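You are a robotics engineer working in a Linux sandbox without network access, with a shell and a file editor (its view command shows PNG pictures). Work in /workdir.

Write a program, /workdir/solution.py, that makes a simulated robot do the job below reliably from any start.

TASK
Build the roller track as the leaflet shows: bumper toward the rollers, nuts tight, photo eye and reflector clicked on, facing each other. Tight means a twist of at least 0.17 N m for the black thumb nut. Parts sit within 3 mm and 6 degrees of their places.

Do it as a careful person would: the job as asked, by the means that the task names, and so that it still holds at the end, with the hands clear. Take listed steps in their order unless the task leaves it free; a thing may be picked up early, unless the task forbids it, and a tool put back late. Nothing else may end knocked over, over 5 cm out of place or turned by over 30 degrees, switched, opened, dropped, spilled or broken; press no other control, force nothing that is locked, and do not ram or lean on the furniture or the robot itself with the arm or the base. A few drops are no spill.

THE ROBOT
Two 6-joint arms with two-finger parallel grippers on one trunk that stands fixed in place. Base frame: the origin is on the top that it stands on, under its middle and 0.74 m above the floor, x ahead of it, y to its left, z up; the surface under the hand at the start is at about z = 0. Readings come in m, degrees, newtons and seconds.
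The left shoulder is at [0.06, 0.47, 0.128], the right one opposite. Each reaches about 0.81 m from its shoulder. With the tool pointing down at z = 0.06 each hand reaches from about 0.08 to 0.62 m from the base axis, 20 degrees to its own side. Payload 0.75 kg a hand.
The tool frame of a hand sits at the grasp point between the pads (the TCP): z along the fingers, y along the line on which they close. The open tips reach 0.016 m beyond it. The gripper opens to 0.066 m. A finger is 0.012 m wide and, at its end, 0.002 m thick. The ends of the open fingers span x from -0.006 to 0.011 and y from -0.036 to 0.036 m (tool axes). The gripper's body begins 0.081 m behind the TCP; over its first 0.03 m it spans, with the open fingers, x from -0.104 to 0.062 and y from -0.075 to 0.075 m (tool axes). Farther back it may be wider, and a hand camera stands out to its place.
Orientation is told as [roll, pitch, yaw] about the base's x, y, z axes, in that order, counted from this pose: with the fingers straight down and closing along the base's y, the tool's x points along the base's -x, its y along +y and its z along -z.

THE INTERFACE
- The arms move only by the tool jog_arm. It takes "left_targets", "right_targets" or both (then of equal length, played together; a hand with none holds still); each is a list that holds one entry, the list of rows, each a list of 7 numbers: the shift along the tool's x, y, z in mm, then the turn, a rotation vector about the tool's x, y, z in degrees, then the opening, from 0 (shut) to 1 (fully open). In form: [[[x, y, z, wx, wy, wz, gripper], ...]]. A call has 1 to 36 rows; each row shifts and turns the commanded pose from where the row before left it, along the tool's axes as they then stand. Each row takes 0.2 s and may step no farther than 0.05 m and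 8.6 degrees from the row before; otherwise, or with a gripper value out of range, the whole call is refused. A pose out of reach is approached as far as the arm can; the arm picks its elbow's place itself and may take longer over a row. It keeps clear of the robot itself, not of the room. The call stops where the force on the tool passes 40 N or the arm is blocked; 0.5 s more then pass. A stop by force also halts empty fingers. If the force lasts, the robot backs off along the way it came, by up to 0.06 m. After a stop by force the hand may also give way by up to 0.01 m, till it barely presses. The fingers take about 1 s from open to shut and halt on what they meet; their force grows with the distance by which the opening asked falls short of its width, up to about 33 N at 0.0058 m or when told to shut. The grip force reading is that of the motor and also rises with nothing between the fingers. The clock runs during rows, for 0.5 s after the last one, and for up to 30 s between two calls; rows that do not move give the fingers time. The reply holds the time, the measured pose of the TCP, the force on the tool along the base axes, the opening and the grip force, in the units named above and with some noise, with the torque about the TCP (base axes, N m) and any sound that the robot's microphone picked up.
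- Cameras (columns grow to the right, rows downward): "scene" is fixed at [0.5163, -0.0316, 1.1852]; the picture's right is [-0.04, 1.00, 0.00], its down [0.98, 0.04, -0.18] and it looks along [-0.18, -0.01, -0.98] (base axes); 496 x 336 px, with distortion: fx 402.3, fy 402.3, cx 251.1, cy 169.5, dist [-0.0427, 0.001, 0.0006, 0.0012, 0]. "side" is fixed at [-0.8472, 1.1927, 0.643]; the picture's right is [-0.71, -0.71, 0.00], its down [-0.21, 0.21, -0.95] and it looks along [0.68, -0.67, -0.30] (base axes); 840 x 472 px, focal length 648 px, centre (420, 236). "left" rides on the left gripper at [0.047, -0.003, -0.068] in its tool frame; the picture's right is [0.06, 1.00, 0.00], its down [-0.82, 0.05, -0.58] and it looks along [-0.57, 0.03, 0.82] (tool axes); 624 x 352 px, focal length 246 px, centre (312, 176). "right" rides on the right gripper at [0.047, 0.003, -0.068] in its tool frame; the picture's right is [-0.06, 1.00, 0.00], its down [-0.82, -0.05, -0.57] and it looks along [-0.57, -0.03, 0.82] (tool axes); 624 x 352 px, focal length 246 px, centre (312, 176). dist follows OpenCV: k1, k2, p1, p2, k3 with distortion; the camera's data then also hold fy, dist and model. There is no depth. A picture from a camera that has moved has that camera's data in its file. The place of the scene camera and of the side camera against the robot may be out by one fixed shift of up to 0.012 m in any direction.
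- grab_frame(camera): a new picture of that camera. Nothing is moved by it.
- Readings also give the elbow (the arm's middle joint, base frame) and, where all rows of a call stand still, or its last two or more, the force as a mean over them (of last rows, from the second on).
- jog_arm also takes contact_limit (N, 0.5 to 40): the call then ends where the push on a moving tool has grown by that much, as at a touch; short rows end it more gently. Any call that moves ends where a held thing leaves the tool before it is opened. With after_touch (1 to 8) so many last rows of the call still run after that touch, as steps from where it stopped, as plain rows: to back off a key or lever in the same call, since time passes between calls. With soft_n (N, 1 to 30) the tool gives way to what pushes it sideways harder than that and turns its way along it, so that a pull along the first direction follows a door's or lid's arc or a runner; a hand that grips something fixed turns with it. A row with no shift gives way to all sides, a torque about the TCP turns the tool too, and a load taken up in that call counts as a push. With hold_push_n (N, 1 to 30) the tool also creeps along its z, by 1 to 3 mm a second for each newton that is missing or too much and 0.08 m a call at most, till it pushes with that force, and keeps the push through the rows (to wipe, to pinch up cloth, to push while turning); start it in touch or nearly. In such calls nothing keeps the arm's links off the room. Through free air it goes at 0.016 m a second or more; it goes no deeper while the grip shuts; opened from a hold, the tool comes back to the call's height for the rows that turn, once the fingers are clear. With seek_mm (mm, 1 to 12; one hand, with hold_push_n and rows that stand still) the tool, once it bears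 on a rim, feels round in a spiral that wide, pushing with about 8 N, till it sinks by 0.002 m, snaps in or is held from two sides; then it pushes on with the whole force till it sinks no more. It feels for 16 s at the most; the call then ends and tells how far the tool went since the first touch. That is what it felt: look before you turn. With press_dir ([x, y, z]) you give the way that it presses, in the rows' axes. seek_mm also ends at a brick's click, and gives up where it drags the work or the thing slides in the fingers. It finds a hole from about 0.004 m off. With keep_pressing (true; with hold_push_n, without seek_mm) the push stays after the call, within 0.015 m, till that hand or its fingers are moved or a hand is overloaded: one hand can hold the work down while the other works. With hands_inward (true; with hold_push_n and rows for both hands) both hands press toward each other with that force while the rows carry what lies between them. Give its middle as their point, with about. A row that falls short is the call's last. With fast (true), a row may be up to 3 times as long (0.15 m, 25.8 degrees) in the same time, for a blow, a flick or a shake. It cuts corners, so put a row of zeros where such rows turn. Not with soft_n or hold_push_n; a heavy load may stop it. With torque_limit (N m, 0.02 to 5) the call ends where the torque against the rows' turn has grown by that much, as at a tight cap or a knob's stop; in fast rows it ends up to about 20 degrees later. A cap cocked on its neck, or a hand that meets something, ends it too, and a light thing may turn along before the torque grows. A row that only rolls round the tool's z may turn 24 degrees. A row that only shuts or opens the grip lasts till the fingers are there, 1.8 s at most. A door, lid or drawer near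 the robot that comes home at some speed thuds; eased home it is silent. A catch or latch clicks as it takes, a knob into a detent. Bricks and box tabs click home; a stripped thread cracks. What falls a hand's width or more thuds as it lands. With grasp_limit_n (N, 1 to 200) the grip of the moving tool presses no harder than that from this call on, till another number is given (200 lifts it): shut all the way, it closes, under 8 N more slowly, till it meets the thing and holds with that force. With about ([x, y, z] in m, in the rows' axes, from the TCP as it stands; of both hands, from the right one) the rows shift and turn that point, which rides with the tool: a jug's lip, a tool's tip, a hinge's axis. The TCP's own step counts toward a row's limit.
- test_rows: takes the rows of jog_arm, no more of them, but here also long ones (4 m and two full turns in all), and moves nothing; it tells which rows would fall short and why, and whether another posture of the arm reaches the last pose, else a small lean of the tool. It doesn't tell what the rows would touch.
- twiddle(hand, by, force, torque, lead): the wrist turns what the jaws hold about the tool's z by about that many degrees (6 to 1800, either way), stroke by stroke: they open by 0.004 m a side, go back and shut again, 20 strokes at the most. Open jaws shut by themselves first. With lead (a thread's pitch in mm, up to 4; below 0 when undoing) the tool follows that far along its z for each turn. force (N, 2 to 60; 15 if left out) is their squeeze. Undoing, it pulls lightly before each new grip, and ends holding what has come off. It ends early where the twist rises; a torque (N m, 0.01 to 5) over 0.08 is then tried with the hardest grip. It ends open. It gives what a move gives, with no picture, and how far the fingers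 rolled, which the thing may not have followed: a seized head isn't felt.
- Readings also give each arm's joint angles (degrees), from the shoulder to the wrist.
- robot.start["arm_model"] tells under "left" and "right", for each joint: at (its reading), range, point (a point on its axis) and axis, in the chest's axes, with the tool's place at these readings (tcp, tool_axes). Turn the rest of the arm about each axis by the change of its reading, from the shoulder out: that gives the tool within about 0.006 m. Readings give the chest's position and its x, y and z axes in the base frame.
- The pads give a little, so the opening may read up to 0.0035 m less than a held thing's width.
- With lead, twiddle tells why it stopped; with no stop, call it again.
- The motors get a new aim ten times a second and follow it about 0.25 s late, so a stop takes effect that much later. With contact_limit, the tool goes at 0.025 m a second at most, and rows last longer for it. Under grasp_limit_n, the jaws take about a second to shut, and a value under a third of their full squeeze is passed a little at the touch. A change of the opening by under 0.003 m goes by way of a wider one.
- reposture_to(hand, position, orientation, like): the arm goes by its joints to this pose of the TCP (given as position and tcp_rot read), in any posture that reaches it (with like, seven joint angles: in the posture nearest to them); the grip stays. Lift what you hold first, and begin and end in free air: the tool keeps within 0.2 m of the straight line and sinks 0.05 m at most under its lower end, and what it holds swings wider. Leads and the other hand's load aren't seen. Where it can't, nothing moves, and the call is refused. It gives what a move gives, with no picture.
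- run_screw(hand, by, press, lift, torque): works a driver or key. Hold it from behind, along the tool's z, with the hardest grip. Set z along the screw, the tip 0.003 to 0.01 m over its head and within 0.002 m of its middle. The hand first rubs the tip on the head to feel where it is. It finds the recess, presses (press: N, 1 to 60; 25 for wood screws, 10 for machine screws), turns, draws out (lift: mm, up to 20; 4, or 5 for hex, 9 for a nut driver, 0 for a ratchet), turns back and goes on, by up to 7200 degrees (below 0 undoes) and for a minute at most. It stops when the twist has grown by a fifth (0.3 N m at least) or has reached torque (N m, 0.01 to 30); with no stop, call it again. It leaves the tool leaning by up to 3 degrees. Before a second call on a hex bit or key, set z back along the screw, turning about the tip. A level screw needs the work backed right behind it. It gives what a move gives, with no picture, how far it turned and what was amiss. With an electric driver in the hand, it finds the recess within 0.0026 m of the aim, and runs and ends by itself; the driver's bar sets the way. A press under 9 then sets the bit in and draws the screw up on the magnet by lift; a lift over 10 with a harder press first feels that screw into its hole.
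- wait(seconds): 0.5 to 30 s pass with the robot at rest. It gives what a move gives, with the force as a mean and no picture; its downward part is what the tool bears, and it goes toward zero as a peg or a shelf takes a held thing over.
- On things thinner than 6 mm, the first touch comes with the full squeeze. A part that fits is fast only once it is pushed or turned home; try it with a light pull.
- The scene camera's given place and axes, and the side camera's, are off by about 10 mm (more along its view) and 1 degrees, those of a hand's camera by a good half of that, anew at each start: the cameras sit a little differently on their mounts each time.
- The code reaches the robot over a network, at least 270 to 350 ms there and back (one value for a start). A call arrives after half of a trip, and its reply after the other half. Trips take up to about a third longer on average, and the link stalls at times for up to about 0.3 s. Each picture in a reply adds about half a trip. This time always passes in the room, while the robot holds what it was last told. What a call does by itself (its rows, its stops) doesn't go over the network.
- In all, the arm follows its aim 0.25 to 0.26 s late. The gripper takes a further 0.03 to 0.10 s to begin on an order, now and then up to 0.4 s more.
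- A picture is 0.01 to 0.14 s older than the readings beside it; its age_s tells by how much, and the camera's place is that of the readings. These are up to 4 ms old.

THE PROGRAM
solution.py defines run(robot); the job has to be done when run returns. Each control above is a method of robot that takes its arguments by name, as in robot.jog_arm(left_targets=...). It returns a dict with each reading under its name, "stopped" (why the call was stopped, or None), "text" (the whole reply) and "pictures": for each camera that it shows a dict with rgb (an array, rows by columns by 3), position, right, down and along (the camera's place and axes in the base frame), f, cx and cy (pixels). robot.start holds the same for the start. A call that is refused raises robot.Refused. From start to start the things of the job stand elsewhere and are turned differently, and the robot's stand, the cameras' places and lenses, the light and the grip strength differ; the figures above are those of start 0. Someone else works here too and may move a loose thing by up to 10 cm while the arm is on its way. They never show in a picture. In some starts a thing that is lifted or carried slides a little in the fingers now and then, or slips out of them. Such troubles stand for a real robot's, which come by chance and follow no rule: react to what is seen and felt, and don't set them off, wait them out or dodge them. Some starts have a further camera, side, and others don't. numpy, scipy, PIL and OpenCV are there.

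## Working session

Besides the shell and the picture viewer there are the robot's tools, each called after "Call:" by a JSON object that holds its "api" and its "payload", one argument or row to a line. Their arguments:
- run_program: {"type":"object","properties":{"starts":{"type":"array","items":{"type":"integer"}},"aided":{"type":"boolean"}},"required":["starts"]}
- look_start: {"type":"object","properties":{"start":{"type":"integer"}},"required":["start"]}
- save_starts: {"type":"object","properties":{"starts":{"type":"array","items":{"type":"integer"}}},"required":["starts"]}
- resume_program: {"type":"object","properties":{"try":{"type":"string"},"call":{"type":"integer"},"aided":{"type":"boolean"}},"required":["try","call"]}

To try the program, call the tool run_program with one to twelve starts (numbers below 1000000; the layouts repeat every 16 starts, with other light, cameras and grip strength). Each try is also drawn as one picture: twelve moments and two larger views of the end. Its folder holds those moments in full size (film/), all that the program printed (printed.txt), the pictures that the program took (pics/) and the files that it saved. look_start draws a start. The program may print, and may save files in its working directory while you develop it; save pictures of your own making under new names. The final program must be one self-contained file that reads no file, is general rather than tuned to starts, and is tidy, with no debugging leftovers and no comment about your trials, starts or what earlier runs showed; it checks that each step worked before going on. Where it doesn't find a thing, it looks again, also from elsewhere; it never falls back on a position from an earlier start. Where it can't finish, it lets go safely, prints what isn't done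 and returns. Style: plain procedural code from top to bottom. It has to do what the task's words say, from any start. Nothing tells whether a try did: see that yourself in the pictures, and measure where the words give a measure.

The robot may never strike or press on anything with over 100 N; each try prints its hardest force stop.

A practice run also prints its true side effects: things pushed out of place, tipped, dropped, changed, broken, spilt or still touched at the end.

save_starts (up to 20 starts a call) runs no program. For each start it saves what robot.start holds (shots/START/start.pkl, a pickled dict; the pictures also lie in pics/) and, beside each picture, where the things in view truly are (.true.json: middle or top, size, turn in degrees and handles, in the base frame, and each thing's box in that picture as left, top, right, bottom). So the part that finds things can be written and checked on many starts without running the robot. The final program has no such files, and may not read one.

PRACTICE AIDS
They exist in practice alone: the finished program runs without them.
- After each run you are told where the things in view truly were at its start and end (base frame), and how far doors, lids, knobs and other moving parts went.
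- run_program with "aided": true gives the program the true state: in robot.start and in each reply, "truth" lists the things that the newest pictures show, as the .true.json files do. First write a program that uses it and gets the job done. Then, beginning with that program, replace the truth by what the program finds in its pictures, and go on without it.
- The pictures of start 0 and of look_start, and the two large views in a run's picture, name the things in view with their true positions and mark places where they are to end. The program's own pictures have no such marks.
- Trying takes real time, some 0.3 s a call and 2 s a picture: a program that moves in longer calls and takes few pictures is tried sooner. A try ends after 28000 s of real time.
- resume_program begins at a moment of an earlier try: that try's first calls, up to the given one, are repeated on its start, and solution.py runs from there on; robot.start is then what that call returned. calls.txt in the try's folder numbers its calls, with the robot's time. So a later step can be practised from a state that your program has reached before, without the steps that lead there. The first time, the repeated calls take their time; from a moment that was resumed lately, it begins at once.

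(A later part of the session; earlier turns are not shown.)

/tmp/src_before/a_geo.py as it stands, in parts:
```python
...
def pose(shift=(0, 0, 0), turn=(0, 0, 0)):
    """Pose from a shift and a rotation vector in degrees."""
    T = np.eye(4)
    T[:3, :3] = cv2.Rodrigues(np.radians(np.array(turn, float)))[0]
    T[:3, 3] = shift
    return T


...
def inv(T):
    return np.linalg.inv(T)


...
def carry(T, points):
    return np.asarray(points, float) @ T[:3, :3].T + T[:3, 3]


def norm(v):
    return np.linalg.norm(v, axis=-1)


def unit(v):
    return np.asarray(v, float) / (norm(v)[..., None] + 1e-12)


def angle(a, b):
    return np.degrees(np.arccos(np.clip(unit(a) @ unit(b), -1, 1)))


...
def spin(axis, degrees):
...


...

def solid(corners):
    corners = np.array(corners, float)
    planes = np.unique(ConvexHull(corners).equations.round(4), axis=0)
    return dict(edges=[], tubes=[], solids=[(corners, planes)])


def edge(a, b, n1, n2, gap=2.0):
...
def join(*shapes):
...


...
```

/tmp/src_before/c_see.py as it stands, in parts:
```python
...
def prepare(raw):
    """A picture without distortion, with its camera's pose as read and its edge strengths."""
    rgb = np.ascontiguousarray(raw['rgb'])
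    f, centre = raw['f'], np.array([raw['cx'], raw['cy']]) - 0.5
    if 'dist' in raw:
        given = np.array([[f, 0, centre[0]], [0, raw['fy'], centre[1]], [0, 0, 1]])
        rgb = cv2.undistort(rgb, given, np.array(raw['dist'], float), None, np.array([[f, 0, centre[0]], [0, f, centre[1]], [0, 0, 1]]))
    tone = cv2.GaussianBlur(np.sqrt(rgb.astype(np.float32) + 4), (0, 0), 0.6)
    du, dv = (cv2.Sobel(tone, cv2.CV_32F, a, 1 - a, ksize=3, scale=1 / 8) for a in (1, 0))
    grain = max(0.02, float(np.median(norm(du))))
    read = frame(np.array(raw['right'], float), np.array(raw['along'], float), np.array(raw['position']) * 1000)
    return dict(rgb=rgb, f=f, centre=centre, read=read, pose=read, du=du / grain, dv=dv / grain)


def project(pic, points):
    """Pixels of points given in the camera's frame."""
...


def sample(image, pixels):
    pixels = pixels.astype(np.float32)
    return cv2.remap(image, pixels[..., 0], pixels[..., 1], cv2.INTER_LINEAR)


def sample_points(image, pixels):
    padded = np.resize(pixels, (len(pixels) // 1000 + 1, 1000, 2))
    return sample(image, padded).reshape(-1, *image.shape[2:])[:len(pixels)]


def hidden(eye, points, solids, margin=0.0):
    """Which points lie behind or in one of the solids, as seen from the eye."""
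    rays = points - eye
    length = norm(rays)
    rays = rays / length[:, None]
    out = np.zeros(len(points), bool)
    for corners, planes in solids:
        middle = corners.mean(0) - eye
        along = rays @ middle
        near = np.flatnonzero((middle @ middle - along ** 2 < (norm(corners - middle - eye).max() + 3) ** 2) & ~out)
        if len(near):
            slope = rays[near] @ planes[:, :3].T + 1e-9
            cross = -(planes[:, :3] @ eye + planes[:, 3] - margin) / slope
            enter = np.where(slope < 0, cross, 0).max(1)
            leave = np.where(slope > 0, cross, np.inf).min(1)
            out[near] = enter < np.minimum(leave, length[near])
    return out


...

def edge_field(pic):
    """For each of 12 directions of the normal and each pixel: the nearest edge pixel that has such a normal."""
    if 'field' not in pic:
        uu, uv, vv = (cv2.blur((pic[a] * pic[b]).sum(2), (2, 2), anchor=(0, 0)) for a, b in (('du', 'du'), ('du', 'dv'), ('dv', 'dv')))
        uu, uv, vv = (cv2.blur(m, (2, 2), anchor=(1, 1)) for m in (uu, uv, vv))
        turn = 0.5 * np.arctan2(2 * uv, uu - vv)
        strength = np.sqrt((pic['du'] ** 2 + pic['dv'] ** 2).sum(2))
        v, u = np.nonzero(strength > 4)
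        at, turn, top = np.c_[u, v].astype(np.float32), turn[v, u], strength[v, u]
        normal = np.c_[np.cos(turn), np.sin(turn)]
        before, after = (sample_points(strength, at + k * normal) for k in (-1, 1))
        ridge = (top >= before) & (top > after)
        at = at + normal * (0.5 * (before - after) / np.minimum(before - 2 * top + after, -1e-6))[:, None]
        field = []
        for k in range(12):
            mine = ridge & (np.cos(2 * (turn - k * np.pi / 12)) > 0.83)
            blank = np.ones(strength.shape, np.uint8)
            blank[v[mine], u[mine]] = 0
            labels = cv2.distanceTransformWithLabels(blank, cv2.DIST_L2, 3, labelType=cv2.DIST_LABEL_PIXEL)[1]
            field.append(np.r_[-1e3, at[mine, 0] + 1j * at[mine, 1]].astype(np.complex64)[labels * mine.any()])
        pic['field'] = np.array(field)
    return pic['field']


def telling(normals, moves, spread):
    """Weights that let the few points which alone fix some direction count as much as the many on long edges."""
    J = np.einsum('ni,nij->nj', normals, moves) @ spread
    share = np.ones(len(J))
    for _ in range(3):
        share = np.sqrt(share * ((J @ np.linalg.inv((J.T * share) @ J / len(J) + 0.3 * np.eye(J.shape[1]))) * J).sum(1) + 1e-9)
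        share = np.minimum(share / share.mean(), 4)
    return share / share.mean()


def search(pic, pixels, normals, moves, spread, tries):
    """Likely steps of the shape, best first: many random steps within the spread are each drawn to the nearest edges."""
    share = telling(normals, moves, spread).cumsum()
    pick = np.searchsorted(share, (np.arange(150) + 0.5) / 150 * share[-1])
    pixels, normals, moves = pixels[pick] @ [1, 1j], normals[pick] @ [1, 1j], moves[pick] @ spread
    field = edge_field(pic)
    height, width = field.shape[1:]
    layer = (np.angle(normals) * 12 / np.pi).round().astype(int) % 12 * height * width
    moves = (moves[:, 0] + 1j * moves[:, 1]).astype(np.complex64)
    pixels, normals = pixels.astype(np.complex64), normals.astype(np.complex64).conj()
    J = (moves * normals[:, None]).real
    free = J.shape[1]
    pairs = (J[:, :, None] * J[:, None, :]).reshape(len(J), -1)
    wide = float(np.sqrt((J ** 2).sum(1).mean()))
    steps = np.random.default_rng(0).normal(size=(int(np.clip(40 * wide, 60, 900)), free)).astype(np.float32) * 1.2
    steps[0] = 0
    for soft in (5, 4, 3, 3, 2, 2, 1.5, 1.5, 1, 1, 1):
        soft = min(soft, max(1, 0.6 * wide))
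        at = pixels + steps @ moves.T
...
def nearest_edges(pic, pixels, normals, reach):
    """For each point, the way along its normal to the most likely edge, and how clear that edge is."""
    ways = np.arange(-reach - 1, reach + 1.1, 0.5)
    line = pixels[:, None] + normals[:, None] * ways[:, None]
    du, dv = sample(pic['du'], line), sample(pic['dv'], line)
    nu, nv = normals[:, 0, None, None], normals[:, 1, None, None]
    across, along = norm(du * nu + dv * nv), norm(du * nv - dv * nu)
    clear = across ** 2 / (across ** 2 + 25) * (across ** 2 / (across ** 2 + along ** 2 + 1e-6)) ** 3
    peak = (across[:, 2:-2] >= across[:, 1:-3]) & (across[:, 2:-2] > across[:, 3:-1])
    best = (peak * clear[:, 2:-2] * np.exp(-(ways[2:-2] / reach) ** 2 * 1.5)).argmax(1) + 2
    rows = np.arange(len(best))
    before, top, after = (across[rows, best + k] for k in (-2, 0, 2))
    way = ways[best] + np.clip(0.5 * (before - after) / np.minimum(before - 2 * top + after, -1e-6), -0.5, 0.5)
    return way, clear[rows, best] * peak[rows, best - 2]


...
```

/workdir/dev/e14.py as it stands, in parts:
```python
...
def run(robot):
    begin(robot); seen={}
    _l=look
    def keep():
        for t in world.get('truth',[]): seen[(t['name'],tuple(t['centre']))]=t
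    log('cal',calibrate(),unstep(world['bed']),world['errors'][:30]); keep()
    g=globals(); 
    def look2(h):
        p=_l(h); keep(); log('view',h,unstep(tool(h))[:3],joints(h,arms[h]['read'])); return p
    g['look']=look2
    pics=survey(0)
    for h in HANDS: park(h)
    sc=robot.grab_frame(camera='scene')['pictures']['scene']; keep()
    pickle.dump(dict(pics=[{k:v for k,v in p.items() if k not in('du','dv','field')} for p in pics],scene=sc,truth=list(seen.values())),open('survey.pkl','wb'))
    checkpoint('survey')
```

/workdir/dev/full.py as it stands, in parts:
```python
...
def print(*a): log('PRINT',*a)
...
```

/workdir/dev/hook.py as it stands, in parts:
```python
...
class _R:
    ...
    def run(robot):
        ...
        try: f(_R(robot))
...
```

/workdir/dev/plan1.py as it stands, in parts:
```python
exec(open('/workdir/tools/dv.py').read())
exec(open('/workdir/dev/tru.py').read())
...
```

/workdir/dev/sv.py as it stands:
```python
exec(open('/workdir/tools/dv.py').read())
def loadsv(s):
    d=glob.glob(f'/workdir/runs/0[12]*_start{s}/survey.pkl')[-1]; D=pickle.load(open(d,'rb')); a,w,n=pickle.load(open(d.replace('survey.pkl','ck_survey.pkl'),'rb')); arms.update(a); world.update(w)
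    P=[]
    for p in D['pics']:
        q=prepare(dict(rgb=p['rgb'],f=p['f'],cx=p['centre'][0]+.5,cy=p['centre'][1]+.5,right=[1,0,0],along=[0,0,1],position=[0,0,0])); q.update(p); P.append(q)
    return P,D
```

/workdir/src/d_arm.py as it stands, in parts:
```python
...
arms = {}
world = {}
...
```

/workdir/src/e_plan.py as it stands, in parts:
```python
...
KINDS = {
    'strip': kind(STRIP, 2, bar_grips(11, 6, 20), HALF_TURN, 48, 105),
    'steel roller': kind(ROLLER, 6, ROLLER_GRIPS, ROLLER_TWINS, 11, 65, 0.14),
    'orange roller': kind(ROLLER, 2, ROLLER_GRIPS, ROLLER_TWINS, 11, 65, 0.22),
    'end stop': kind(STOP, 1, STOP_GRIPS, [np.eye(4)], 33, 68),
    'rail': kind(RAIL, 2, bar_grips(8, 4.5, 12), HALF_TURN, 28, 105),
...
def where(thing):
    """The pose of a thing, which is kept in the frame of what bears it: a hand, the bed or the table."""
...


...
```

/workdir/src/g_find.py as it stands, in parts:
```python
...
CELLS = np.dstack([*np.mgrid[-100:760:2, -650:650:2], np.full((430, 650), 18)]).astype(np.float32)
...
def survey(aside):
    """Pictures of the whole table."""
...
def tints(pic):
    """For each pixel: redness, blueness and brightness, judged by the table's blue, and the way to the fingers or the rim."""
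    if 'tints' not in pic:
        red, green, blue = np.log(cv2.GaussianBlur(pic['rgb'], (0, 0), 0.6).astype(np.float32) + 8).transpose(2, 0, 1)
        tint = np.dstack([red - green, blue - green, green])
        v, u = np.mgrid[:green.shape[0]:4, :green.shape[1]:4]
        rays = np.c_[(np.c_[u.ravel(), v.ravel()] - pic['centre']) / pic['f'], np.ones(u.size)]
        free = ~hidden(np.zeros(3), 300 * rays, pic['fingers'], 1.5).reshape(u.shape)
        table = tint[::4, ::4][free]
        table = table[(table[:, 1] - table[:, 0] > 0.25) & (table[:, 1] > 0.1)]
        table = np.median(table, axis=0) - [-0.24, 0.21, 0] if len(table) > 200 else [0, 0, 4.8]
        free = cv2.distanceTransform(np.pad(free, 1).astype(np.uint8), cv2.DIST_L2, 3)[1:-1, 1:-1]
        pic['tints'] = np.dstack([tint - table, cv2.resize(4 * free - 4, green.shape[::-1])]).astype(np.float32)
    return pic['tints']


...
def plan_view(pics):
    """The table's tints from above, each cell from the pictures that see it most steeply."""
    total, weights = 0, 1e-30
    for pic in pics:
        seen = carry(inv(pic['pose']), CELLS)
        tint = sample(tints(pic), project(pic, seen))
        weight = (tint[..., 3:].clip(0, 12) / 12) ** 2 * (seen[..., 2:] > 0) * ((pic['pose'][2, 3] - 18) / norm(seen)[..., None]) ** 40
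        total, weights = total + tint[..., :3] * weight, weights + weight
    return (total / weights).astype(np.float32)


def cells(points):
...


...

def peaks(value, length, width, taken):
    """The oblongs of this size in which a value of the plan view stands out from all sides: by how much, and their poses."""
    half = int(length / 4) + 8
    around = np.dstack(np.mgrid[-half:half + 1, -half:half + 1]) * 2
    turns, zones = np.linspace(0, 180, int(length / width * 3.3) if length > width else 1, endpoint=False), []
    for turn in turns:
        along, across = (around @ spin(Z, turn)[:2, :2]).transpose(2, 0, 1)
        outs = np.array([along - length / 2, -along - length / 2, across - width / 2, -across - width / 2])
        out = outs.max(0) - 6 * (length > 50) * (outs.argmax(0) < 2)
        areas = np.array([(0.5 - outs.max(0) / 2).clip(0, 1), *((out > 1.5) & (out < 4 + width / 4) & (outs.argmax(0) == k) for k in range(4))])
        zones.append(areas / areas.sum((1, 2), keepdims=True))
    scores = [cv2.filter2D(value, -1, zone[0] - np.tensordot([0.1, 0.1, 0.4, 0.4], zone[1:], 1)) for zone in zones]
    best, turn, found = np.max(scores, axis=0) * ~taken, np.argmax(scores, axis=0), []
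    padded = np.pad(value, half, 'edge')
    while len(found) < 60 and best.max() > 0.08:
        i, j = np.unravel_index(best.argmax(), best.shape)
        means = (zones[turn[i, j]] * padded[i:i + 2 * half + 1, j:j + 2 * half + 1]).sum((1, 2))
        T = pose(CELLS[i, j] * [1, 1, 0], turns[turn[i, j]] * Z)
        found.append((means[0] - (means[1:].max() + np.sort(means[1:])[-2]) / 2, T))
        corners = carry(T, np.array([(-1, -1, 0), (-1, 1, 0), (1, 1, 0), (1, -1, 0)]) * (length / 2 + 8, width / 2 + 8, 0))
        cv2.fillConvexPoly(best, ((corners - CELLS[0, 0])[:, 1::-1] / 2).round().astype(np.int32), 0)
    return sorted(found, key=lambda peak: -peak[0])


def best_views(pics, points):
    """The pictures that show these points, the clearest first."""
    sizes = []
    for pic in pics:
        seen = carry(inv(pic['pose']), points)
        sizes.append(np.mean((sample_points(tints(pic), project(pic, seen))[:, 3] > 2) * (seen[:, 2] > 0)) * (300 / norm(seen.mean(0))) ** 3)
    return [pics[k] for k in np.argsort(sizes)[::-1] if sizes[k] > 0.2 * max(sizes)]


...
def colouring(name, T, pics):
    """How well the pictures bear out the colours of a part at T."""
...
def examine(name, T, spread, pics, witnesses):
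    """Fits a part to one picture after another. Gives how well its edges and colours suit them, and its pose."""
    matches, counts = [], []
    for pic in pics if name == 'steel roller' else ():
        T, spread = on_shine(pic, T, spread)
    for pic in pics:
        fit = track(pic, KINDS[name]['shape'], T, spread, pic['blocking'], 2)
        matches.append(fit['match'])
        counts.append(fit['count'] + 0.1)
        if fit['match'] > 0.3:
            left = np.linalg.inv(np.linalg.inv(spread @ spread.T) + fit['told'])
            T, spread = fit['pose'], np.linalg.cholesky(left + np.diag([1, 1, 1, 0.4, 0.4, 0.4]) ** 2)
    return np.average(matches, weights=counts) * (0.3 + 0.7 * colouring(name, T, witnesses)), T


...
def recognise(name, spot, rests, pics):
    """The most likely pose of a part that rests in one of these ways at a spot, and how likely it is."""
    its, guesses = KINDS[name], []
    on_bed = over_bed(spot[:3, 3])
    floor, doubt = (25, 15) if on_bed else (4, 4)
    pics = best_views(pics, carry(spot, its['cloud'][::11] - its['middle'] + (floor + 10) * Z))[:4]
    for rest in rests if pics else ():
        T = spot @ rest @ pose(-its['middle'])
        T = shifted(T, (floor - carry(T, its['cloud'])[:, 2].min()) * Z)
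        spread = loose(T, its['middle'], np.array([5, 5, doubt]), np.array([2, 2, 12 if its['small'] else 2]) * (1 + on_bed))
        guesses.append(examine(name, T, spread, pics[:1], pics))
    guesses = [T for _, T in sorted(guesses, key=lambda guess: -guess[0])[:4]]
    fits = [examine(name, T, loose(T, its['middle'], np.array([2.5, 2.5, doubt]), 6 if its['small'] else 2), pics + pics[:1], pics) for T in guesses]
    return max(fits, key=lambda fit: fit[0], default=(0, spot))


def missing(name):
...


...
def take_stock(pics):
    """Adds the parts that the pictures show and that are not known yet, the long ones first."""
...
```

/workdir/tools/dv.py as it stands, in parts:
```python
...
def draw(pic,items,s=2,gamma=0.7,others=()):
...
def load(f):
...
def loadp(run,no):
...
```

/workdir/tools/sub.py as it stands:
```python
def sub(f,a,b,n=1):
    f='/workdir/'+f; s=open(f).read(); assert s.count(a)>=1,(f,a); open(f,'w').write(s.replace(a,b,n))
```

View /workdir/v/b.png

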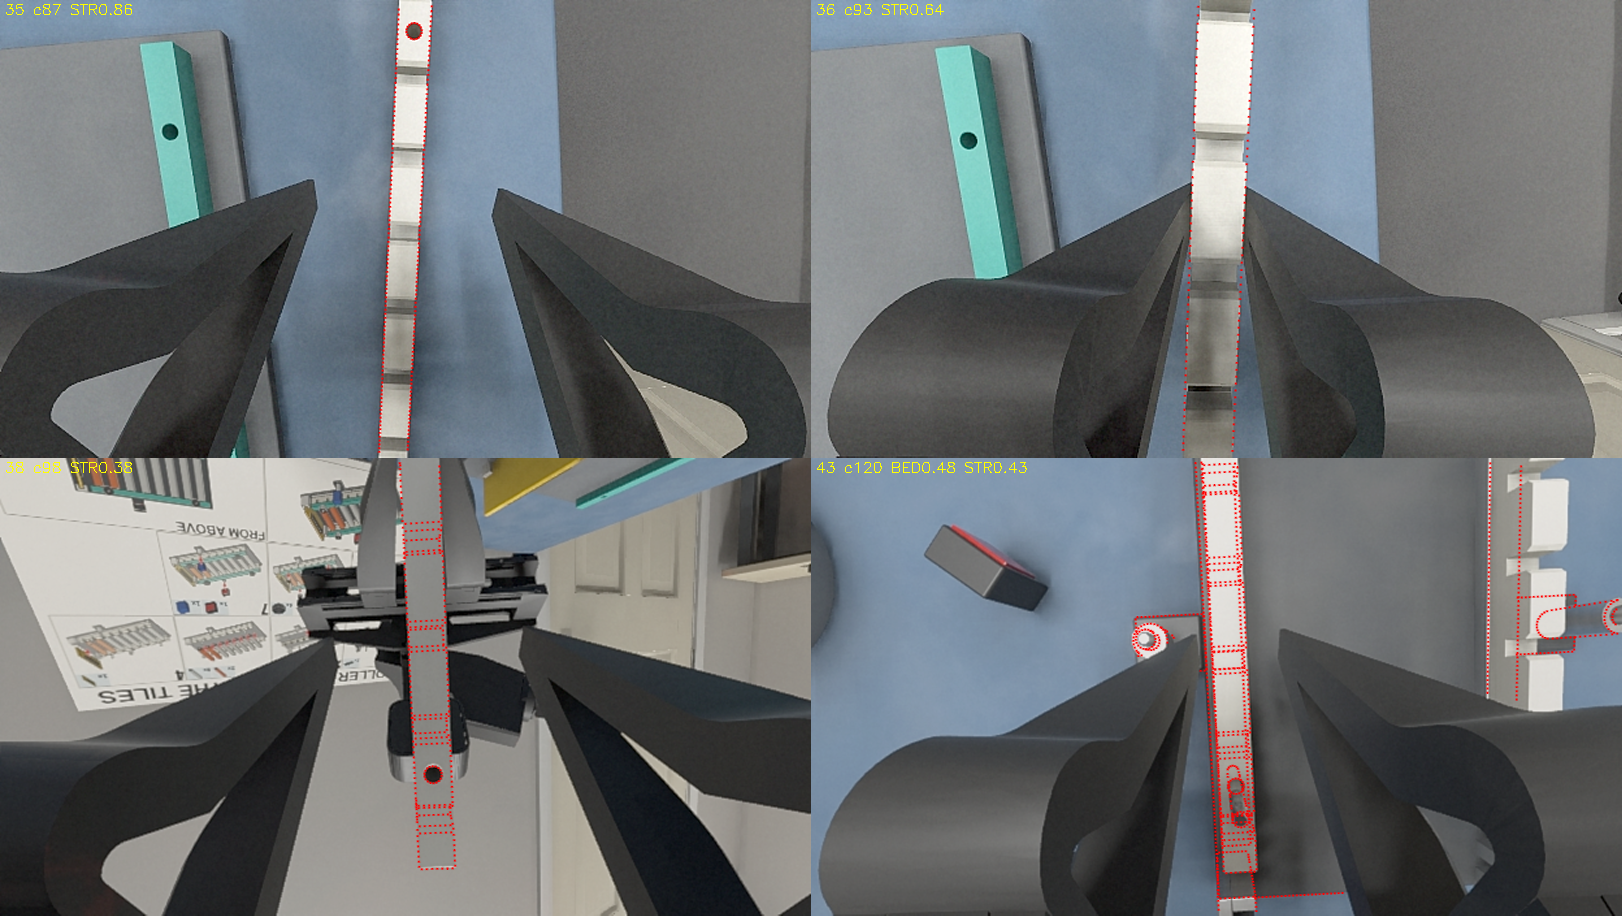

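```bash
cd /workdir && cat > /tmp/mem.py <<'E'
import resource,time
rss=lambda: resource.getrusage(resource.RUSAGE_SELF).ru_maxrss//1024
t=time.process_time()
import numpy, cv2; print('np cv2',rss())
import scipy.spatial, scipy.spatial.transform; print('scipy',rss())
import scipy.optimize; print('opt',rss())
exec(open('/workdir/dev/sv.py').read()); print('src',rss(),time.process_time()-t)
P,D=loadsv(28); print('pics',rss(),len(P))
world.update(things=[],misses=[],bare=False)
import cProfile,pstats
cProfile.run('take_stock(P)','/tmp/prof'); print('stock',rss())
pstats.Stats('/tmp/prof').sort_stats('tottime').print_stats(14)
E
python /tmp/mem.py | cut -c1-150; grep -n least_squares src/*
```

```text
np cv2 42
scipy 77
opt 89
src 117 1.085984471
pics 226 20
stock 805
Wed Dec 23 01:27:32 2026    /tmp/prof

         23399832 function calls (23359306 primitive calls) in 31.039 seconds

   Ordered by: internal time
   List reduced from 322 to 14 due to restriction <14>

   ncalls  tottime  percall  cumtime  percall filename:lineno(function)
    18668    3.617    0.000    9.143    0.000 /workdir/src/c_see.py:34(hidden)
  1401626    3.346    0.000    3.346    0.000 {method 'reduce' of 'numpy.ufunc' objects}
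     1901    3.143    0.002    6.898    0.004 /workdir/src/c_see.py:133(search)
      213    1.790    0.008    1.790    0.008 {filter2D}
    10647    0.995    0.000    2.250    0.000 /workdir/src/c_see.py:166(nearest_edges)
     3549    0.701    0.000    6.904    0.002 /workdir/src/c_see.py:182(settle)
    30458    0.607    0.000    0.607    0.000 {remap}
     5455    0.558    0.000   10.814    0.002 /workdir/src/c_see.py:53(outline)
      240    0.476    0.002    0.476    0.002 {distanceTransformWithLabels}


src/a_geo.py:10:from scipy.optimize import least_squares
```

```bash
cd /workdir && ls runs/020_start51 | grep -v '^p[0-9]' | tr '\n' ' '; sed -n '141,147p' runs/020_start51/calls.txt | cut -c1-400; ls runs/020_start51/pics | head -3; cat dev/mock.py
```

```text
calls.txt ck_01.pkl ck_02.pkl ck_03.pkl ck_04.pkl ck_05.pkl film film.png log.txt pics printed.txt solution.py 141 304.4 s grab_frame
142 306.0 s jog_arm
143 307.5 s jog_arm
144 308.7 s jog_arm
145 310.0 s jog_arm
146 311.2 s jog_arm
147 313.9 s jog_arm
000_left.json
000_left.png
000_right.json
# kinematic dry run of the whole job on a detected layout: python dev/mock.py START..
exec(open('/workdir/dev/sv.py').read())
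class M:
    class Refused(Exception): pass
    t=0
    def reply(s,stop=None):
        r=dict(stopped=stop,text='heard: snap')
        for h in HANDS:
            T=s.T[h]; r[h+'_position']=T[:3,3]/1000; r[h+'_tcp_rot']=Rotation.from_matrix(T[:3,:3]*[-1,1,-1]).as_euler('xyz',degrees=True); r[h+'_opening']=s.o[h]/1000; r[h+'_ft_force']=[0,0,0]; r[h+'_moment']=[0,0,.3]
        return r
    def jog_arm(s,**a):
        h='left' if 'left_targets' in a else 'right'; rows=a[h+'_targets'][0]; s.t+=len(rows)*.2+.9
        for r in rows:
            assert norm(np.array(r[:3]))<=50 and (norm(np.array(r[3:6]))<=8.6 or norm(np.array(r[3:5]))<.01 and abs(r[5])<=24),r
            s.T[h]=s.T[h]@step(np.array(r[:6])); s.o[h]=r[6]*66 if r[6]>0 else s.w[h]
            j=joints(h,s.T[h])
            if j[2]<5 or abs(j[5])>172 or abs(j[3])>110 or j[4]>128: s.bad.append(f"{h[0]}{j.round()}")
            if len(s.hit)<1 and s.T[h][2,3]>60:
                c=clearance(s.T[h],gripper(0,66),world['fixtures'],-99)
                if c<3: s.hit.append(f"{c:.0f}@{s.T[h][:3,3].round()}")
        return s.reply()
    def twiddle(s,**a): return s.reply('x')
_c=close_on; _p=persist
def close_on(way): world['robot'].w[way['hand']]=way['width']; return _c(way)
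def look(h): return dict(hand=h)
def observe(*a): return True
def observe_held(*a): return True
def sight_bed(p): return 1
def calibrate(): pass
def begin(r): pass
def nut_gap(h,n,p): n['pose']=shifted(p,max(0,gaps(n,p)[0,2]-.77)*Z); return gaps(n,p)[0,2]
def log(*a):
    if a[0]=='PLAN': O.append(f"{a[1][:3]}:{a[2][0]}{a[3]:.1f}{'H'*a[4]}{'R'*a[5]}/{a[8]:.0f}")
    if a[0]=='place': O[-1]+=f"/{a[4]:.0f}"
    if a[0]=='STROKES': O.append(f"{a[1][0]}{a[2]}..{a[3]}")
def persist(*a):
    R.bad=[]; R.hit=[]; r=_p(*a)
    if R.bad or R.hit: O.append(f"<{len(R.bad)} {R.bad[:1]} {R.hit}>")
    return r
for s in sys.argv[1:]:
    P,D=loadsv(s); world.update(things=pickle.load(open(f'/tmp/things{s}.pkl','rb')),heard='',lost=None,misses=[],surveys=0,errors=np.zeros(33)); world['fixtures']=fixtures()
    world['bare']=cv2.erode((suits('table',plan_view(P))>.5).astype(np.uint8),np.ones((7,7)))>0
    R=M(); R.T={h:arms[h]['read'] for h in HANDS}; R.o=dict(left=66,right=66); R.w={}; world['robot']=R; O=[]
    for h in HANDS: lose_aim(h)
    t=time.process_time(); run(R); print(s,f"cpu {time.process_time()-t:.0f} sim {R.t:.0f}",' '.join(O),flush=True)
```

```bash
cd /workdir
python - <<'E'
exec(open('tools/sub.py').read())
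sub('src/a_geo.py',"from scipy.optimize import least_squares\n","")
sub('src/a_geo.py','''def solid(corners):
    corners = np.array(corners, float)
    planes = np.unique(ConvexHull(corners).equations.round(4), axis=0)
    return''','''def solid(corners):
    """Its first point is its middle, and the second the corner farthest from there."""
    middle = (np.min(corners, axis=0) + np.max(corners, axis=0)) / 4 + np.mean(corners, axis=0) / 2
    corners = np.array([middle, *sorted(corners, key=lambda corner: -norm(corner - middle))])
    planes = np.unique(ConvexHull(corners).equations.round(4), axis=0)
    return''')
sub('src/a_geo.py',"middle = (np.min(corners, axis=0) + np.max(corners, axis=0)) / 4 + np.mean(corners, axis=0) / 2","middle = np.mean(corners, axis=0)")
sub('src/c_see.py','''    for corners, planes in solids:
        middle = corners.mean(0) - eye
        along = rays @ middle
        near = np.flatnonzero((middle @ middle - along ** 2 < (norm(corners - middle - eye).max() + 3) ** 2) & ~out)
        if len(near):
            slope = rays[near] @ planes[:, :3].T + 1e-9
            cross = -(planes[:, :3] @ eye + planes[:, 3] - margin) / slope
            enter = np.where(slope < 0, cross, 0).max(1)
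            leave = np.where(slope > 0, cross, np.inf).min(1)
            out[near] = enter < np.minimum(leave, length[near])
    return out''','''    middles, farthest = np.reshape([corners[:2] for corners, _ in solids], (-1, 2, 3)).transpose(1, 0, 2) - eye
    passing = (middles @ rays.T) ** 2 > (norm(middles) ** 2 - (norm(farthest - middles) + 3) ** 2)[:, None]
    for k in np.flatnonzero(passing.any(1)):
        planes, near = solids[k][1], np.flatnonzero(passing[k] & ~out)
        slope = planes[:, :3] @ rays[near].T + 1e-9
        cross = -(planes[:, :3] @ eye + planes[:, 3] - margin)[:, None] / slope
        enter = np.where(slope < 0, cross, 0).max(0)
        leave = np.where(slope > 0, cross, np.inf).min(0)
        out[near] = enter < np.minimum(leave, length[near])
    return out''')
sub('src/c_see.py','''    return dict(rgb=rgb, f=f, centre=centre, read=read, pose=read, du=du / grain, dv=dv / grain)
''','''    du, dv = du / grain, dv / grain
    return dict(rgb=rgb, f=f, centre=centre, read=read, pose=read, ridges=ridges(du, dv), du=(32 * du).astype(np.int16), dv=(32 * dv).astype(np.int16))
''')
s=open('src/c_see.py').read()
a=s.index('def edge_field'); b=s.index('def telling')
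s=s[:a]+'''def ridges(du, dv):
    """The pixels that lie on edges: column, row, exact place as a complex number, and direction of the normal."""
    uu, uv, vv = (cv2.GaussianBlur(np.einsum('ijk,ijk->ij', a, b), (3, 3), 0) for a, b in ((du, du), (du, dv), (dv, dv)))
    strength = np.sqrt(np.einsum('ijk,ijk->ij', du, du) + np.einsum('ijk,ijk->ij', dv, dv))
    v, u = np.nonzero(strength > 4)
    turn, top = 0.5 * np.arctan2(2 * uv[v, u], uu[v, u] - vv[v, u]), strength[v, u]
    before, after = (sample_points(strength, np.c_[u + k * np.cos(turn), v + k * np.sin(turn)]) for k in (-1, 1))
    exact = u + 1j * v + np.exp(1j * turn) * 0.5 * (before - after) / np.minimum(before - 2 * top + after, -1e-6)
    return [column[(top >= before) & (top > after)] for column in (u, v, exact.astype(np.complex64), turn)]


def edge_field(pic, low, high, directions):
    """For each of these twelfths of a half turn, and each pixel in a window: the nearest edge pixel that has such a normal."""
    u, v, exact, turn = pic['ridges']
    inside = (u >= low[0]) & (u < high[0]) & (v >= low[1]) & (v < high[1])
    u, v, exact, turn = u[inside] - low[0], v[inside] - low[1], exact[inside] - complex(*low), turn[inside]
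    field = np.full((len(directions), high[1] - low[1], high[0] - low[0]), -1e3, np.complex64)
    for layer, k in zip(field, directions):
        mine = np.cos(2 * (turn - k * np.pi / 12)) > 0.83
        if mine.any():
            blank = np.ones(layer.shape, np.uint8)
            blank[v[mine], u[mine]] = 0
            layer[:] = exact[mine][cv2.distanceTransformWithLabels(blank, cv2.DIST_L2, 3, labelType=cv2.DIST_LABEL_PIXEL)[1] - 1]
    return field


'''+s[b:]
open('src/c_see.py','w').write(s)
sub('src/c_see.py','''    pixels, normals, moves = pixels[pick] @ [1, 1j], normals[pick] @ [1, 1j], moves[pick] @ spread
    field = edge_field(pic)
    height, width = field.shape[1:]
    layer = (np.angle(normals) * 12 / np.pi).round().astype(int) % 12 * height * width
    moves = (moves[:, 0] + 1j * moves[:, 1]).astype(np.complex64)
    pixels, normals = pixels.astype(np.complex64), normals.astype(np.complex64).conj()
''','''    pixels, normals, moves = pixels[pick], normals[pick] @ [1, 1j], moves[pick] @ spread
    low, high = np.clip([(pixels - 3 * norm(moves)).min(0) - 8, (pixels + 3 * norm(moves)).max(0) + 8], 0, pic['rgb'].shape[1::-1]).astype(int)
    directions, layer = np.unique((np.angle(normals) * 12 / np.pi).round() % 12, return_inverse=True)
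    field = edge_field(pic, low, high, directions)
    height, width = field.shape[1:]
    layer = layer * height * width
    moves = (moves[:, 0] + 1j * moves[:, 1]).astype(np.complex64)
    pixels, normals = ((pixels - low) @ [1, 1j]).astype(np.complex64), normals.astype(np.complex64).conj()
''')
sub('src/c_see.py',"du, dv = sample(pic['du'], line), sample(pic['dv'], line)","du, dv = sample(pic['du'], line) / 32, sample(pic['dv'], line) / 32")
sub('src/a_geo.py',"    return np.linalg.norm(v, axis=-1)","    return np.sqrt(np.einsum('...i,...i', v, v))")
# peaks with little memory
sub('src/g_find.py','''    turns, zones = np.linspace(0, 180, int(length / width * 3.3) if length > width else 1, endpoint=False), []
    for turn in turns:
        along, across = (around @ spin(Z, turn)[:2, :2]).transpose(2, 0, 1)
        outs = np.array([along - length / 2, -along - length / 2, across - width / 2, -across - width / 2])
        out = outs.max(0) - 6 * (length > 50) * (outs.argmax(0) < 2)
        areas = np.array([(0.5 - outs.max(0) / 2).clip(0, 1), *((out > 1.5) & (out < 4 + width / 4) & (outs.argmax(0) == k) for k in range(4))])
        zones.append(areas / areas.sum((1, 2), keepdims=True))
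    scores = [cv2.filter2D(value, -1, zone[0] - np.tensordot([0.1, 0.1, 0.4, 0.4], zone[1:], 1)) for zone in zones]
    best, turn, found = np.max(scores, axis=0) * ~taken, np.argmax(scores, axis=0), []
    padded = np.pad(value, half, 'edge')
''','''    best, turns, found = np.zeros_like(value), np.zeros_like(value), []
    for turn in np.linspace(0, 180, int(length / width * 3.3) if length > width else 1, endpoint=False):
        score = cv2.filter2D(value, -1, np.tensordot([1, -0.1, -0.1, -0.4, -0.4], zones(length, width, turn, half), 1)) * ~taken
        best, turns = np.maximum(best, score), np.where(score > best, turn, turns)
    padded = np.pad(value, half, 'edge')
''')
sub('src/g_find.py',"    around = np.dstack(np.mgrid[-half:half + 1, -half:half + 1]) * 2\n","")
sub('src/g_find.py',"zones[turn[i, j]] * padded","zones(length, width, turns[i, j], half) * padded")
sub('src/g_find.py',"turns[turn[i, j]] * Z","turns[i, j] * Z")
sub('src/g_find.py','def peaks(','''def zones(length, width, turn, half):
    """Weights for the mean over an oblong in the plan view, and over a band along each of its ends and sides."""
    along, across = np.tensordot(spin(Z, -turn)[:2, :2], 2 * np.mgrid[-half:half + 1, -half:half + 1], 1)
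    outs = np.array([along - length / 2, -along - length / 2, across - width / 2, -across - width / 2])
    side = outs.argmax(0)
    out = outs.max(0) - 6 * (length > 50) * (side < 2)
    areas = np.array([(0.5 - outs.max(0) / 2).clip(0, 1), *((out > 1.5) & (out < 4 + width / 4) & (side == k) for k in range(4))])
    return areas / areas.sum((1, 2), keepdims=True)


def peaks(''')
# tints as int16
sub('src/g_find.py',"pic['tints'] = np.dstack([tint - table, cv2.resize(4 * free - 4, green.shape[::-1])]).astype(np.float32)\n    return pic['tints']","pic['tints'] = (500 * np.dstack([tint - table, cv2.resize(4 * free - 4, green.shape[::-1]).clip(max=50)])).astype(np.int16)\n    return pic['tints']")
E
grep -n "tints(" src/*.py dev/*.py | cut -c1-200
```

```text
src/g_find.py:144:def tints(pic):
src/g_find.py:171:        tint = sample(tints(pic), project(pic, seen))
src/g_find.py:222:        sizes.append(np.mean((sample_points(tints(pic), project(pic, seen))[:, 3] > 2) * (seen[:, 2] > 0)) * (300 / norm(seen.mean(0))) ** 3)
src/g_find.py:240:            tint = sample_points(tints(pic), project(pic, carry(inv(pic['pose']), points)))
src/g_find.py:250:    tint = sample(tints(pic), project(pic, carry(inv(pic['pose']) @ T, xs[..., None] * X + ways[..., None] * across)))
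dev/mos.py:1:def tints(pic):
dev/mos.py:20:        values = sample(tints(pic), project(pic, seen))
```

```bash
cd /workdir && python - <<'E'
exec(open('tools/sub.py').read())
s=open('src/c_see.py').read()
a=s.index('def sample(image'); b=s.index('def hidden')
s=s[:a]+'''def sample(image, pixels):
    count = pixels.size // 2
    padded = np.zeros((count // 100 + 1, 100, 2), np.float32)
    padded.reshape(-1, 2)[:count] = pixels.reshape(-1, 2)
    values = cv2.remap(image, padded, None, cv2.INTER_LINEAR).reshape(-1, *image.shape[2:])
    return values[:count].reshape(pixels.shape[:-1] + image.shape[2:])


'''+s[b:]
open('src/c_see.py','w').write(s.replace('sample_points','sample'))
g='src/g_find.py'
sub(g,'''def tints(pic):
    """For each pixel: redness, blueness and brightness, judged by the table's blue, and the way to the fingers or the rim."""''','''def tints(pic, points):
    """What shows at these points: redness, blueness and brightness, judged by the table's blue, and the way to the fingers or the rim."""''')
sub(g,"    return pic['tints']\n","    seen = carry(inv(pic['pose']), points)\n    return sample(pic['tints'], project(pic, seen)) * (seen[..., 2:] > 0) / 500\n")
sub(g,'''        seen = carry(inv(pic['pose']), CELLS)
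        tint = sample(tints(pic), project(pic, seen))
        weight = (tint[..., 3:].clip(0, 12) / 12) ** 2 * (seen[..., 2:] > 0) * ((pic['pose'][2, 3] - 18) / norm(seen)[..., None]) ** 40
''','''        tint = tints(pic, CELLS)
        weight = (tint[..., 3:].clip(0, 12) / 12) ** 2 * unit(pic['pose'][:3, 3] - CELLS)[..., 2:] ** 40
''')
sub(g,'''    sizes = []
    for pic in pics:
        seen = carry(inv(pic['pose']), points)
        sizes.append(np.mean((sample_points(tints(pic), project(pic, seen))[:, 3] > 2) * (seen[:, 2] > 0)) * (300 / norm(seen.mean(0))) ** 3)
''','''    sizes = [np.mean(tints(pic, points)[:, 3] > 2) / norm(points.mean(0) - pic['pose'][:3, 3]) ** 3 for pic in pics]
''')
sub(g,"sample_points(tints(pic), project(pic, carry(inv(pic['pose']), points)))","tints(pic, points)")
sub(g,"sample(tints(pic), project(pic, carry(inv(pic['pose']) @ T, xs[..., None] * X + ways[..., None] * across)))","tints(pic, carry(T, xs[..., None] * X + ways[..., None] * across))")
E
grep -n sample_points src/* tools/*; python /tmp/mem.py | cut -c1-150;
```

```text
np cv2 42
scipy 76
opt 88
src 116 1.108964044
pics 202 20
stock 286
Wed Dec 23 01:29:06 2026    /tmp/prof

         14153351 function calls (14112825 primitive calls) in 24.974 seconds

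   Ordered by: internal time
   List reduced from 315 to 14 due to restriction <14>

   ncalls  tottime  percall  cumtime  percall filename:lineno(function)
     1939    3.031    0.002    8.351    0.004 /workdir/src/c_see.py:133(search)
      213    1.680    0.008    1.680    0.008 {filter2D}
    19430    1.480    0.000    2.452    0.000 /workdir/src/c_see.py:33(hidden)
    14029    1.456    0.000    1.456    0.000 {distanceTransformWithLabels}
    10695    1.089    0.000    2.191    0.000 /workdir/src/c_see.py:168(nearest_edges)
   400931    0.990    0.000    0.990    0.000 {method 'reduce' of 'numpy.ufunc' objects}
     1939    0.778    0.000    2.352    0.001 /workdir/src/c_see.py:108(edge_field)
     3565    0.720    0.000    6.797    0.002 /workdir/src/c_see.py:184(settle)
   185864    0.596    0.000    0.596    0.000 {built-in method numpy._core._multiarray_umath.c_einsum}
    31182    0.567    0.000    0.567    0.000 {remap}
     5505    0.531    0.000    4.227    0.001 /workdir/src/c_see.py:51(outline)
```

```bash
cd /workdir && python - <<'E'
exec(open('tools/sub.py').read())
g='src/g_find.py'
sub(g,'''    """Fits a part to one picture after another. Gives how well its edges and colours suit them, and its pose."""''','''    """Fits a part to one picture after another. Gives the weight of the evidence, how well edges and colours suit, and the pose."""''')
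sub(g,'''    return np.average(matches, weights=counts) * (0.3 + 0.7 * colouring(name, T, witnesses)), T
''','''    score = np.average(matches, weights=counts) * (0.3 + 0.7 * colouring(name, T, witnesses))
    return score * np.sqrt(np.mean(counts)), score, T
''')
sub(g,"guesses = [T for _, T in sorted(","guesses = [T for _, _, T in sorted(")
sub(g,"return max(fits, key=lambda fit: fit[0], default=(0, spot))","return max(fits, key=lambda fit: fit[0], default=(0, 0, spot))[1:]")
E
cat > dev/sv.py <<'E'
exec(open('/workdir/tools/dv.py').read())
def loadsv(s):
    d=glob.glob(f'/workdir/runs/018_start{s}/survey.pkl')
    if d:
        d=d[0]; D=pickle.load(open(d,'rb')); a,w,n=pickle.load(open(d.replace('survey.pkl','ck_survey.pkl'),'rb')); arms.update(a); world.update(w)
        P=[]
        for p in D['pics']:
            q=prepare(dict(rgb=p['rgb'],f=p['f'],cx=p['centre'][0]+.5,cy=p['centre'][1]+.5,right=[1,0,0],along=[0,0,1],position=[0,0,0])); q.update(p); q['fingers']=[solid(c)['solids'][0] for c,_ in q['fingers']]; P.append(q)
        return P,D
    d=sorted(glob.glob(f'/workdir/runs/*_start{s}/ck_01.pkl'))[-1]; a,w,n=pickle.load(open(d,'rb')); arms.update(a); world.update(w); run=d.split('/')[3]; P=[]
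    end=[int(l[1:].split()[0]) for l in open(d.replace('ck_01.pkl','log.txt')) if 'stock rail' in l][0]
    for f in sorted(glob.glob(d.replace('ck_01.pkl','p0[0-3]*.pkl'))):
        if n<pickle.load(open(f,'rb'))['call']<=end: P.append(loadp(run,f[-7:-4]))
    return P,None
E
cat > dev/det.py <<'E'
exec(open('/workdir/dev/sv.py').read())
def log(*a): O.append(a[1][:3]+' '+' '.join(a[2:][-3:]).replace('0.','.'))
for s in sys.argv[1:]:
    P,D=loadsv(s); t=time.process_time(); world.update(things=[],misses=[],bare=False); O=[]; take_stock(P)
    odd=[(t['kind'],t['pose'][2,:3].round(1).tolist()) for t in world['things'] if 'roller' not in t['kind'] and t['pose'][2,2]<.97]
    print(s,int(s)%16,len(P),f'{time.process_time()-t:.0f}s',[n for n in KINDS if missing(n)],odd,'\n    ',', '.join(O),flush=True)
    pickle.dump(world['things'],open(f'/tmp/things{s}.pkl','wb'))
E
(python dev/det.py 28 29 31 32 36 37 39 > /tmp/o1 2>&1 & python dev/det.py 41 48 49 50 51 52 53 > /tmp/o2 2>&1; wait; cat /tmp/o1 /tmp/o2)
```

```text
28 12 20 20s [] [] 
     rai .76 .07 .04, str .44 .16 .08, end .51 .08 .04, ora .31 .05 .04, ste .18 .08 .04, pho .37 .35, nut .57 .52 .51, ref .40 .20 .17
29 13 20 21s [] [('reflector', [1.0, -0.0, -0.0])] 
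     rai .79 .09 .08, str .52 .11 .09, end .55 .09 .09, ora .41 .05 .04, ste .31 .05 .05, pho .48 .48, nut .66 .65 .63, ref .47 .20 .19
31 15 20 22s [] [('strip', [0.0, -1.0, -0.0])] 
     rai .75 .09 .05, str .53 .10 .10, end .58 .10 .09, ora .31 .05 .03, ste .21 .16 .06, pho .51 .50, nut .46 .46 .45, ref .63 .21 .19
32 0 20 22s [] [] 
     rai .71 .08 .06, str .52 .09 .09, end .53 .09 .09, ora .40 .05 .04, ste .20 .06 .04, pho .35, nut .68 .57 .57, ref .36 .25 .24
36 4 20 21s [] [] 
     rai .78 .08 .05, str .55 .09 .08, end .39 .32 .05, ora .42 .07 .05, ste .34 .07 .05, pho .49, nut .67 .67 .61, ref .43 .43 .20
37 5 20 20s [] [('nut', [0.0, 1.0, -0.0])] 
     rai .76 .12 .11, str .52 .17 .09, end .59 .08 .05, ora .41 .05 .04, ste .27 .11 .07, pho .54, nut .48 .48 .44, ref .50 .19 .17
39 7 20 18s [] [] 
     rai .72 .12 .10, str .59 .12 .08, end .57 .20 .02, ora .41 .06 .05, ste .35 .11 .09, pho .52, nut .69 .69 .66, ref .39 .24 .22
41 9 20 19s [] [] 
     rai .77 .07 .04, str .54 .06 .06, end .53 .09 .08, ora .34 .07 .05, ste .20 .08 .04, pho .38, nut .59 .59 .58, ref .40 .40 .19
48 0 19 20s [] [] 
     rai .74 .09 .07, str .57 .10 .08, end .54 .09 .08, ora .38 .07 .03, ste .23 .09 .06, pho .40 .40, nut .52 .51 .49, ref .48 .24 .19
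49 1 19 21s [] [] 
     rai .78 .07 .03, str .52 .12 .09, end .58 .10 .07, ora .34 .07 .03, ste .25 .15 .08, pho .54, nut .55 .52 .51, ref .59 .25 .18
50 2 20 24s [] [('photo eye', [-1.0, -0.0, 0.1])] 
     rai .71 .11 .11, str .53 .10 .09, end .56 .13 .08, ora .42 .05 .04, ste .34 .11 .04, pho .50, nut .64 .64 .60, ref .44 .43 .22
51 3 20 21s ['nut'] [] 
     rai .62 .04 .02, str .60 .16 .11, end .53 .09 .08, ora .40 .06 .05, ste .21 .09 .07, pho .47, nut .66 .63 .62, ref .43 .19 .17
52 4 20 19s [] [] 
     rai .77 .07 .04, str .50 .10 .06, end .34 .30 .04, ora .40 .07 .05, ste .30 .05 .04, pho .40, nut .63 .62 .62, ref .35 .35 .16
53 5 20 18s [] [('nut', [0.0, 1.0, 0.0])] 
     rai .74 .12 .09, str .49 .15 .10, end .54 .08 .08, ora .33 .05 .05, ste .27 .05 .05, pho .50, nut .49 .48 .44, ref .45 .16 .15
```

```bash
cd /workdir && cat dev/pv.py; cat > /tmp/v.py <<'E'
exec(open('/workdir/dev/sv.py').read())
ims=[]
for s,name in (('50','photo eye'),):
    P,D=loadsv(s); th=pickle.load(open(f'/tmp/things{s}.pkl','rb'))
    for t in th:
        if t['kind']==name:
            print(middle(t))
            for p in best_views(P,carry(t['pose'],KINDS[name]['cloud']))[:4]:
                u,v=project(p,carry(inv(p['pose']),middle(t))); im=draw(p,[(KINDS[name]['shape'],t['pose'])],5); u=int(np.clip(u*5-200,0,624*5-400)); v=int(np.clip(v*5-200,0,352*5-400)); ims.append(im[v:v+400,u:u+400])
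P,D=loadsv(51); th=pickle.load(open(f'/tmp/things51.pkl','rb')); print([middle(t).round() for t in th if t['kind']=='nut'])
pl=plan_view(P); rgb=np.exp(np.dstack([pl[...,0]+pl[...,2],pl[...,2],pl[...,1]+pl[...,2]]))*110; rgb=rgb.clip(0,255).astype(np.uint8)
rgb=cv2.resize(rgb,None,fx=2.46,fy=2.46)
for t in th:
    i,j=cells(middle(t)); cv2.circle(rgb,(int(j*2.46),int(i*2.46)),3,(255,0,0),-1)
top=np.zeros((400,rgb.shape[1],3),np.uint8); h=np.hstack(ims)[:,:rgb.shape[1]]; top[:,:h.shape[1]]=h
cv2.imwrite('/workdir/v/a.png',np.vstack([top,rgb[:900]])[...,::-1])
E
python /tmp/v.py
```

```text
exec(open('/workdir/dev/sv.py').read())
def pvdraw(P,things,z=1.5):
    M=plan_view(P); im=(np.exp(np.dstack([M[...,0]+M[...,2],M[...,2],M[...,1]+M[...,2]]))*125).clip(0,255).astype(np.uint8); im=cv2.resize(im,None,fx=z,fy=z,interpolation=cv2.INTER_CUBIC)
    px=lambda p:tuple(int(v) for v in (((p[:2]-CELLS[0,0,:2])/2+.5)*z-.5)[::-1])
    for t in things:
        C=KINDS[t['kind']]['cloud']; h=cv2.convexHull(np.array([px(p) for p in carry(where(t),C)])); cv2.polylines(im,[h],True,(255,0,255),1)
        cv2.putText(im,f"{t['kind'][:3]}{t.get('score',0)*100:.0f} {angle(where(t)[:3,2],Z):.0f}",px(middle(t)+[-12,10,0]),0,.4,(255,255,0),1)
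    return im[20:-20,40:-40]
if __name__=='__main__' and sys.argv[0].endswith('pv.py'):
    ims=[]
    for s in sys.argv[1:]:
        P,D=loadsv(s); ims.append(label(pvdraw(P,pickle.load(open(f'/tmp/things{s}.pkl','rb'))).copy(),s))
    sheet('v/a.png',ims,2)
[106.77 244.39   9.79]
[array([ 480., -163.,    5.]), array([ 568., -328.,    6.]), array([ 537., -458.,    6.])]
```

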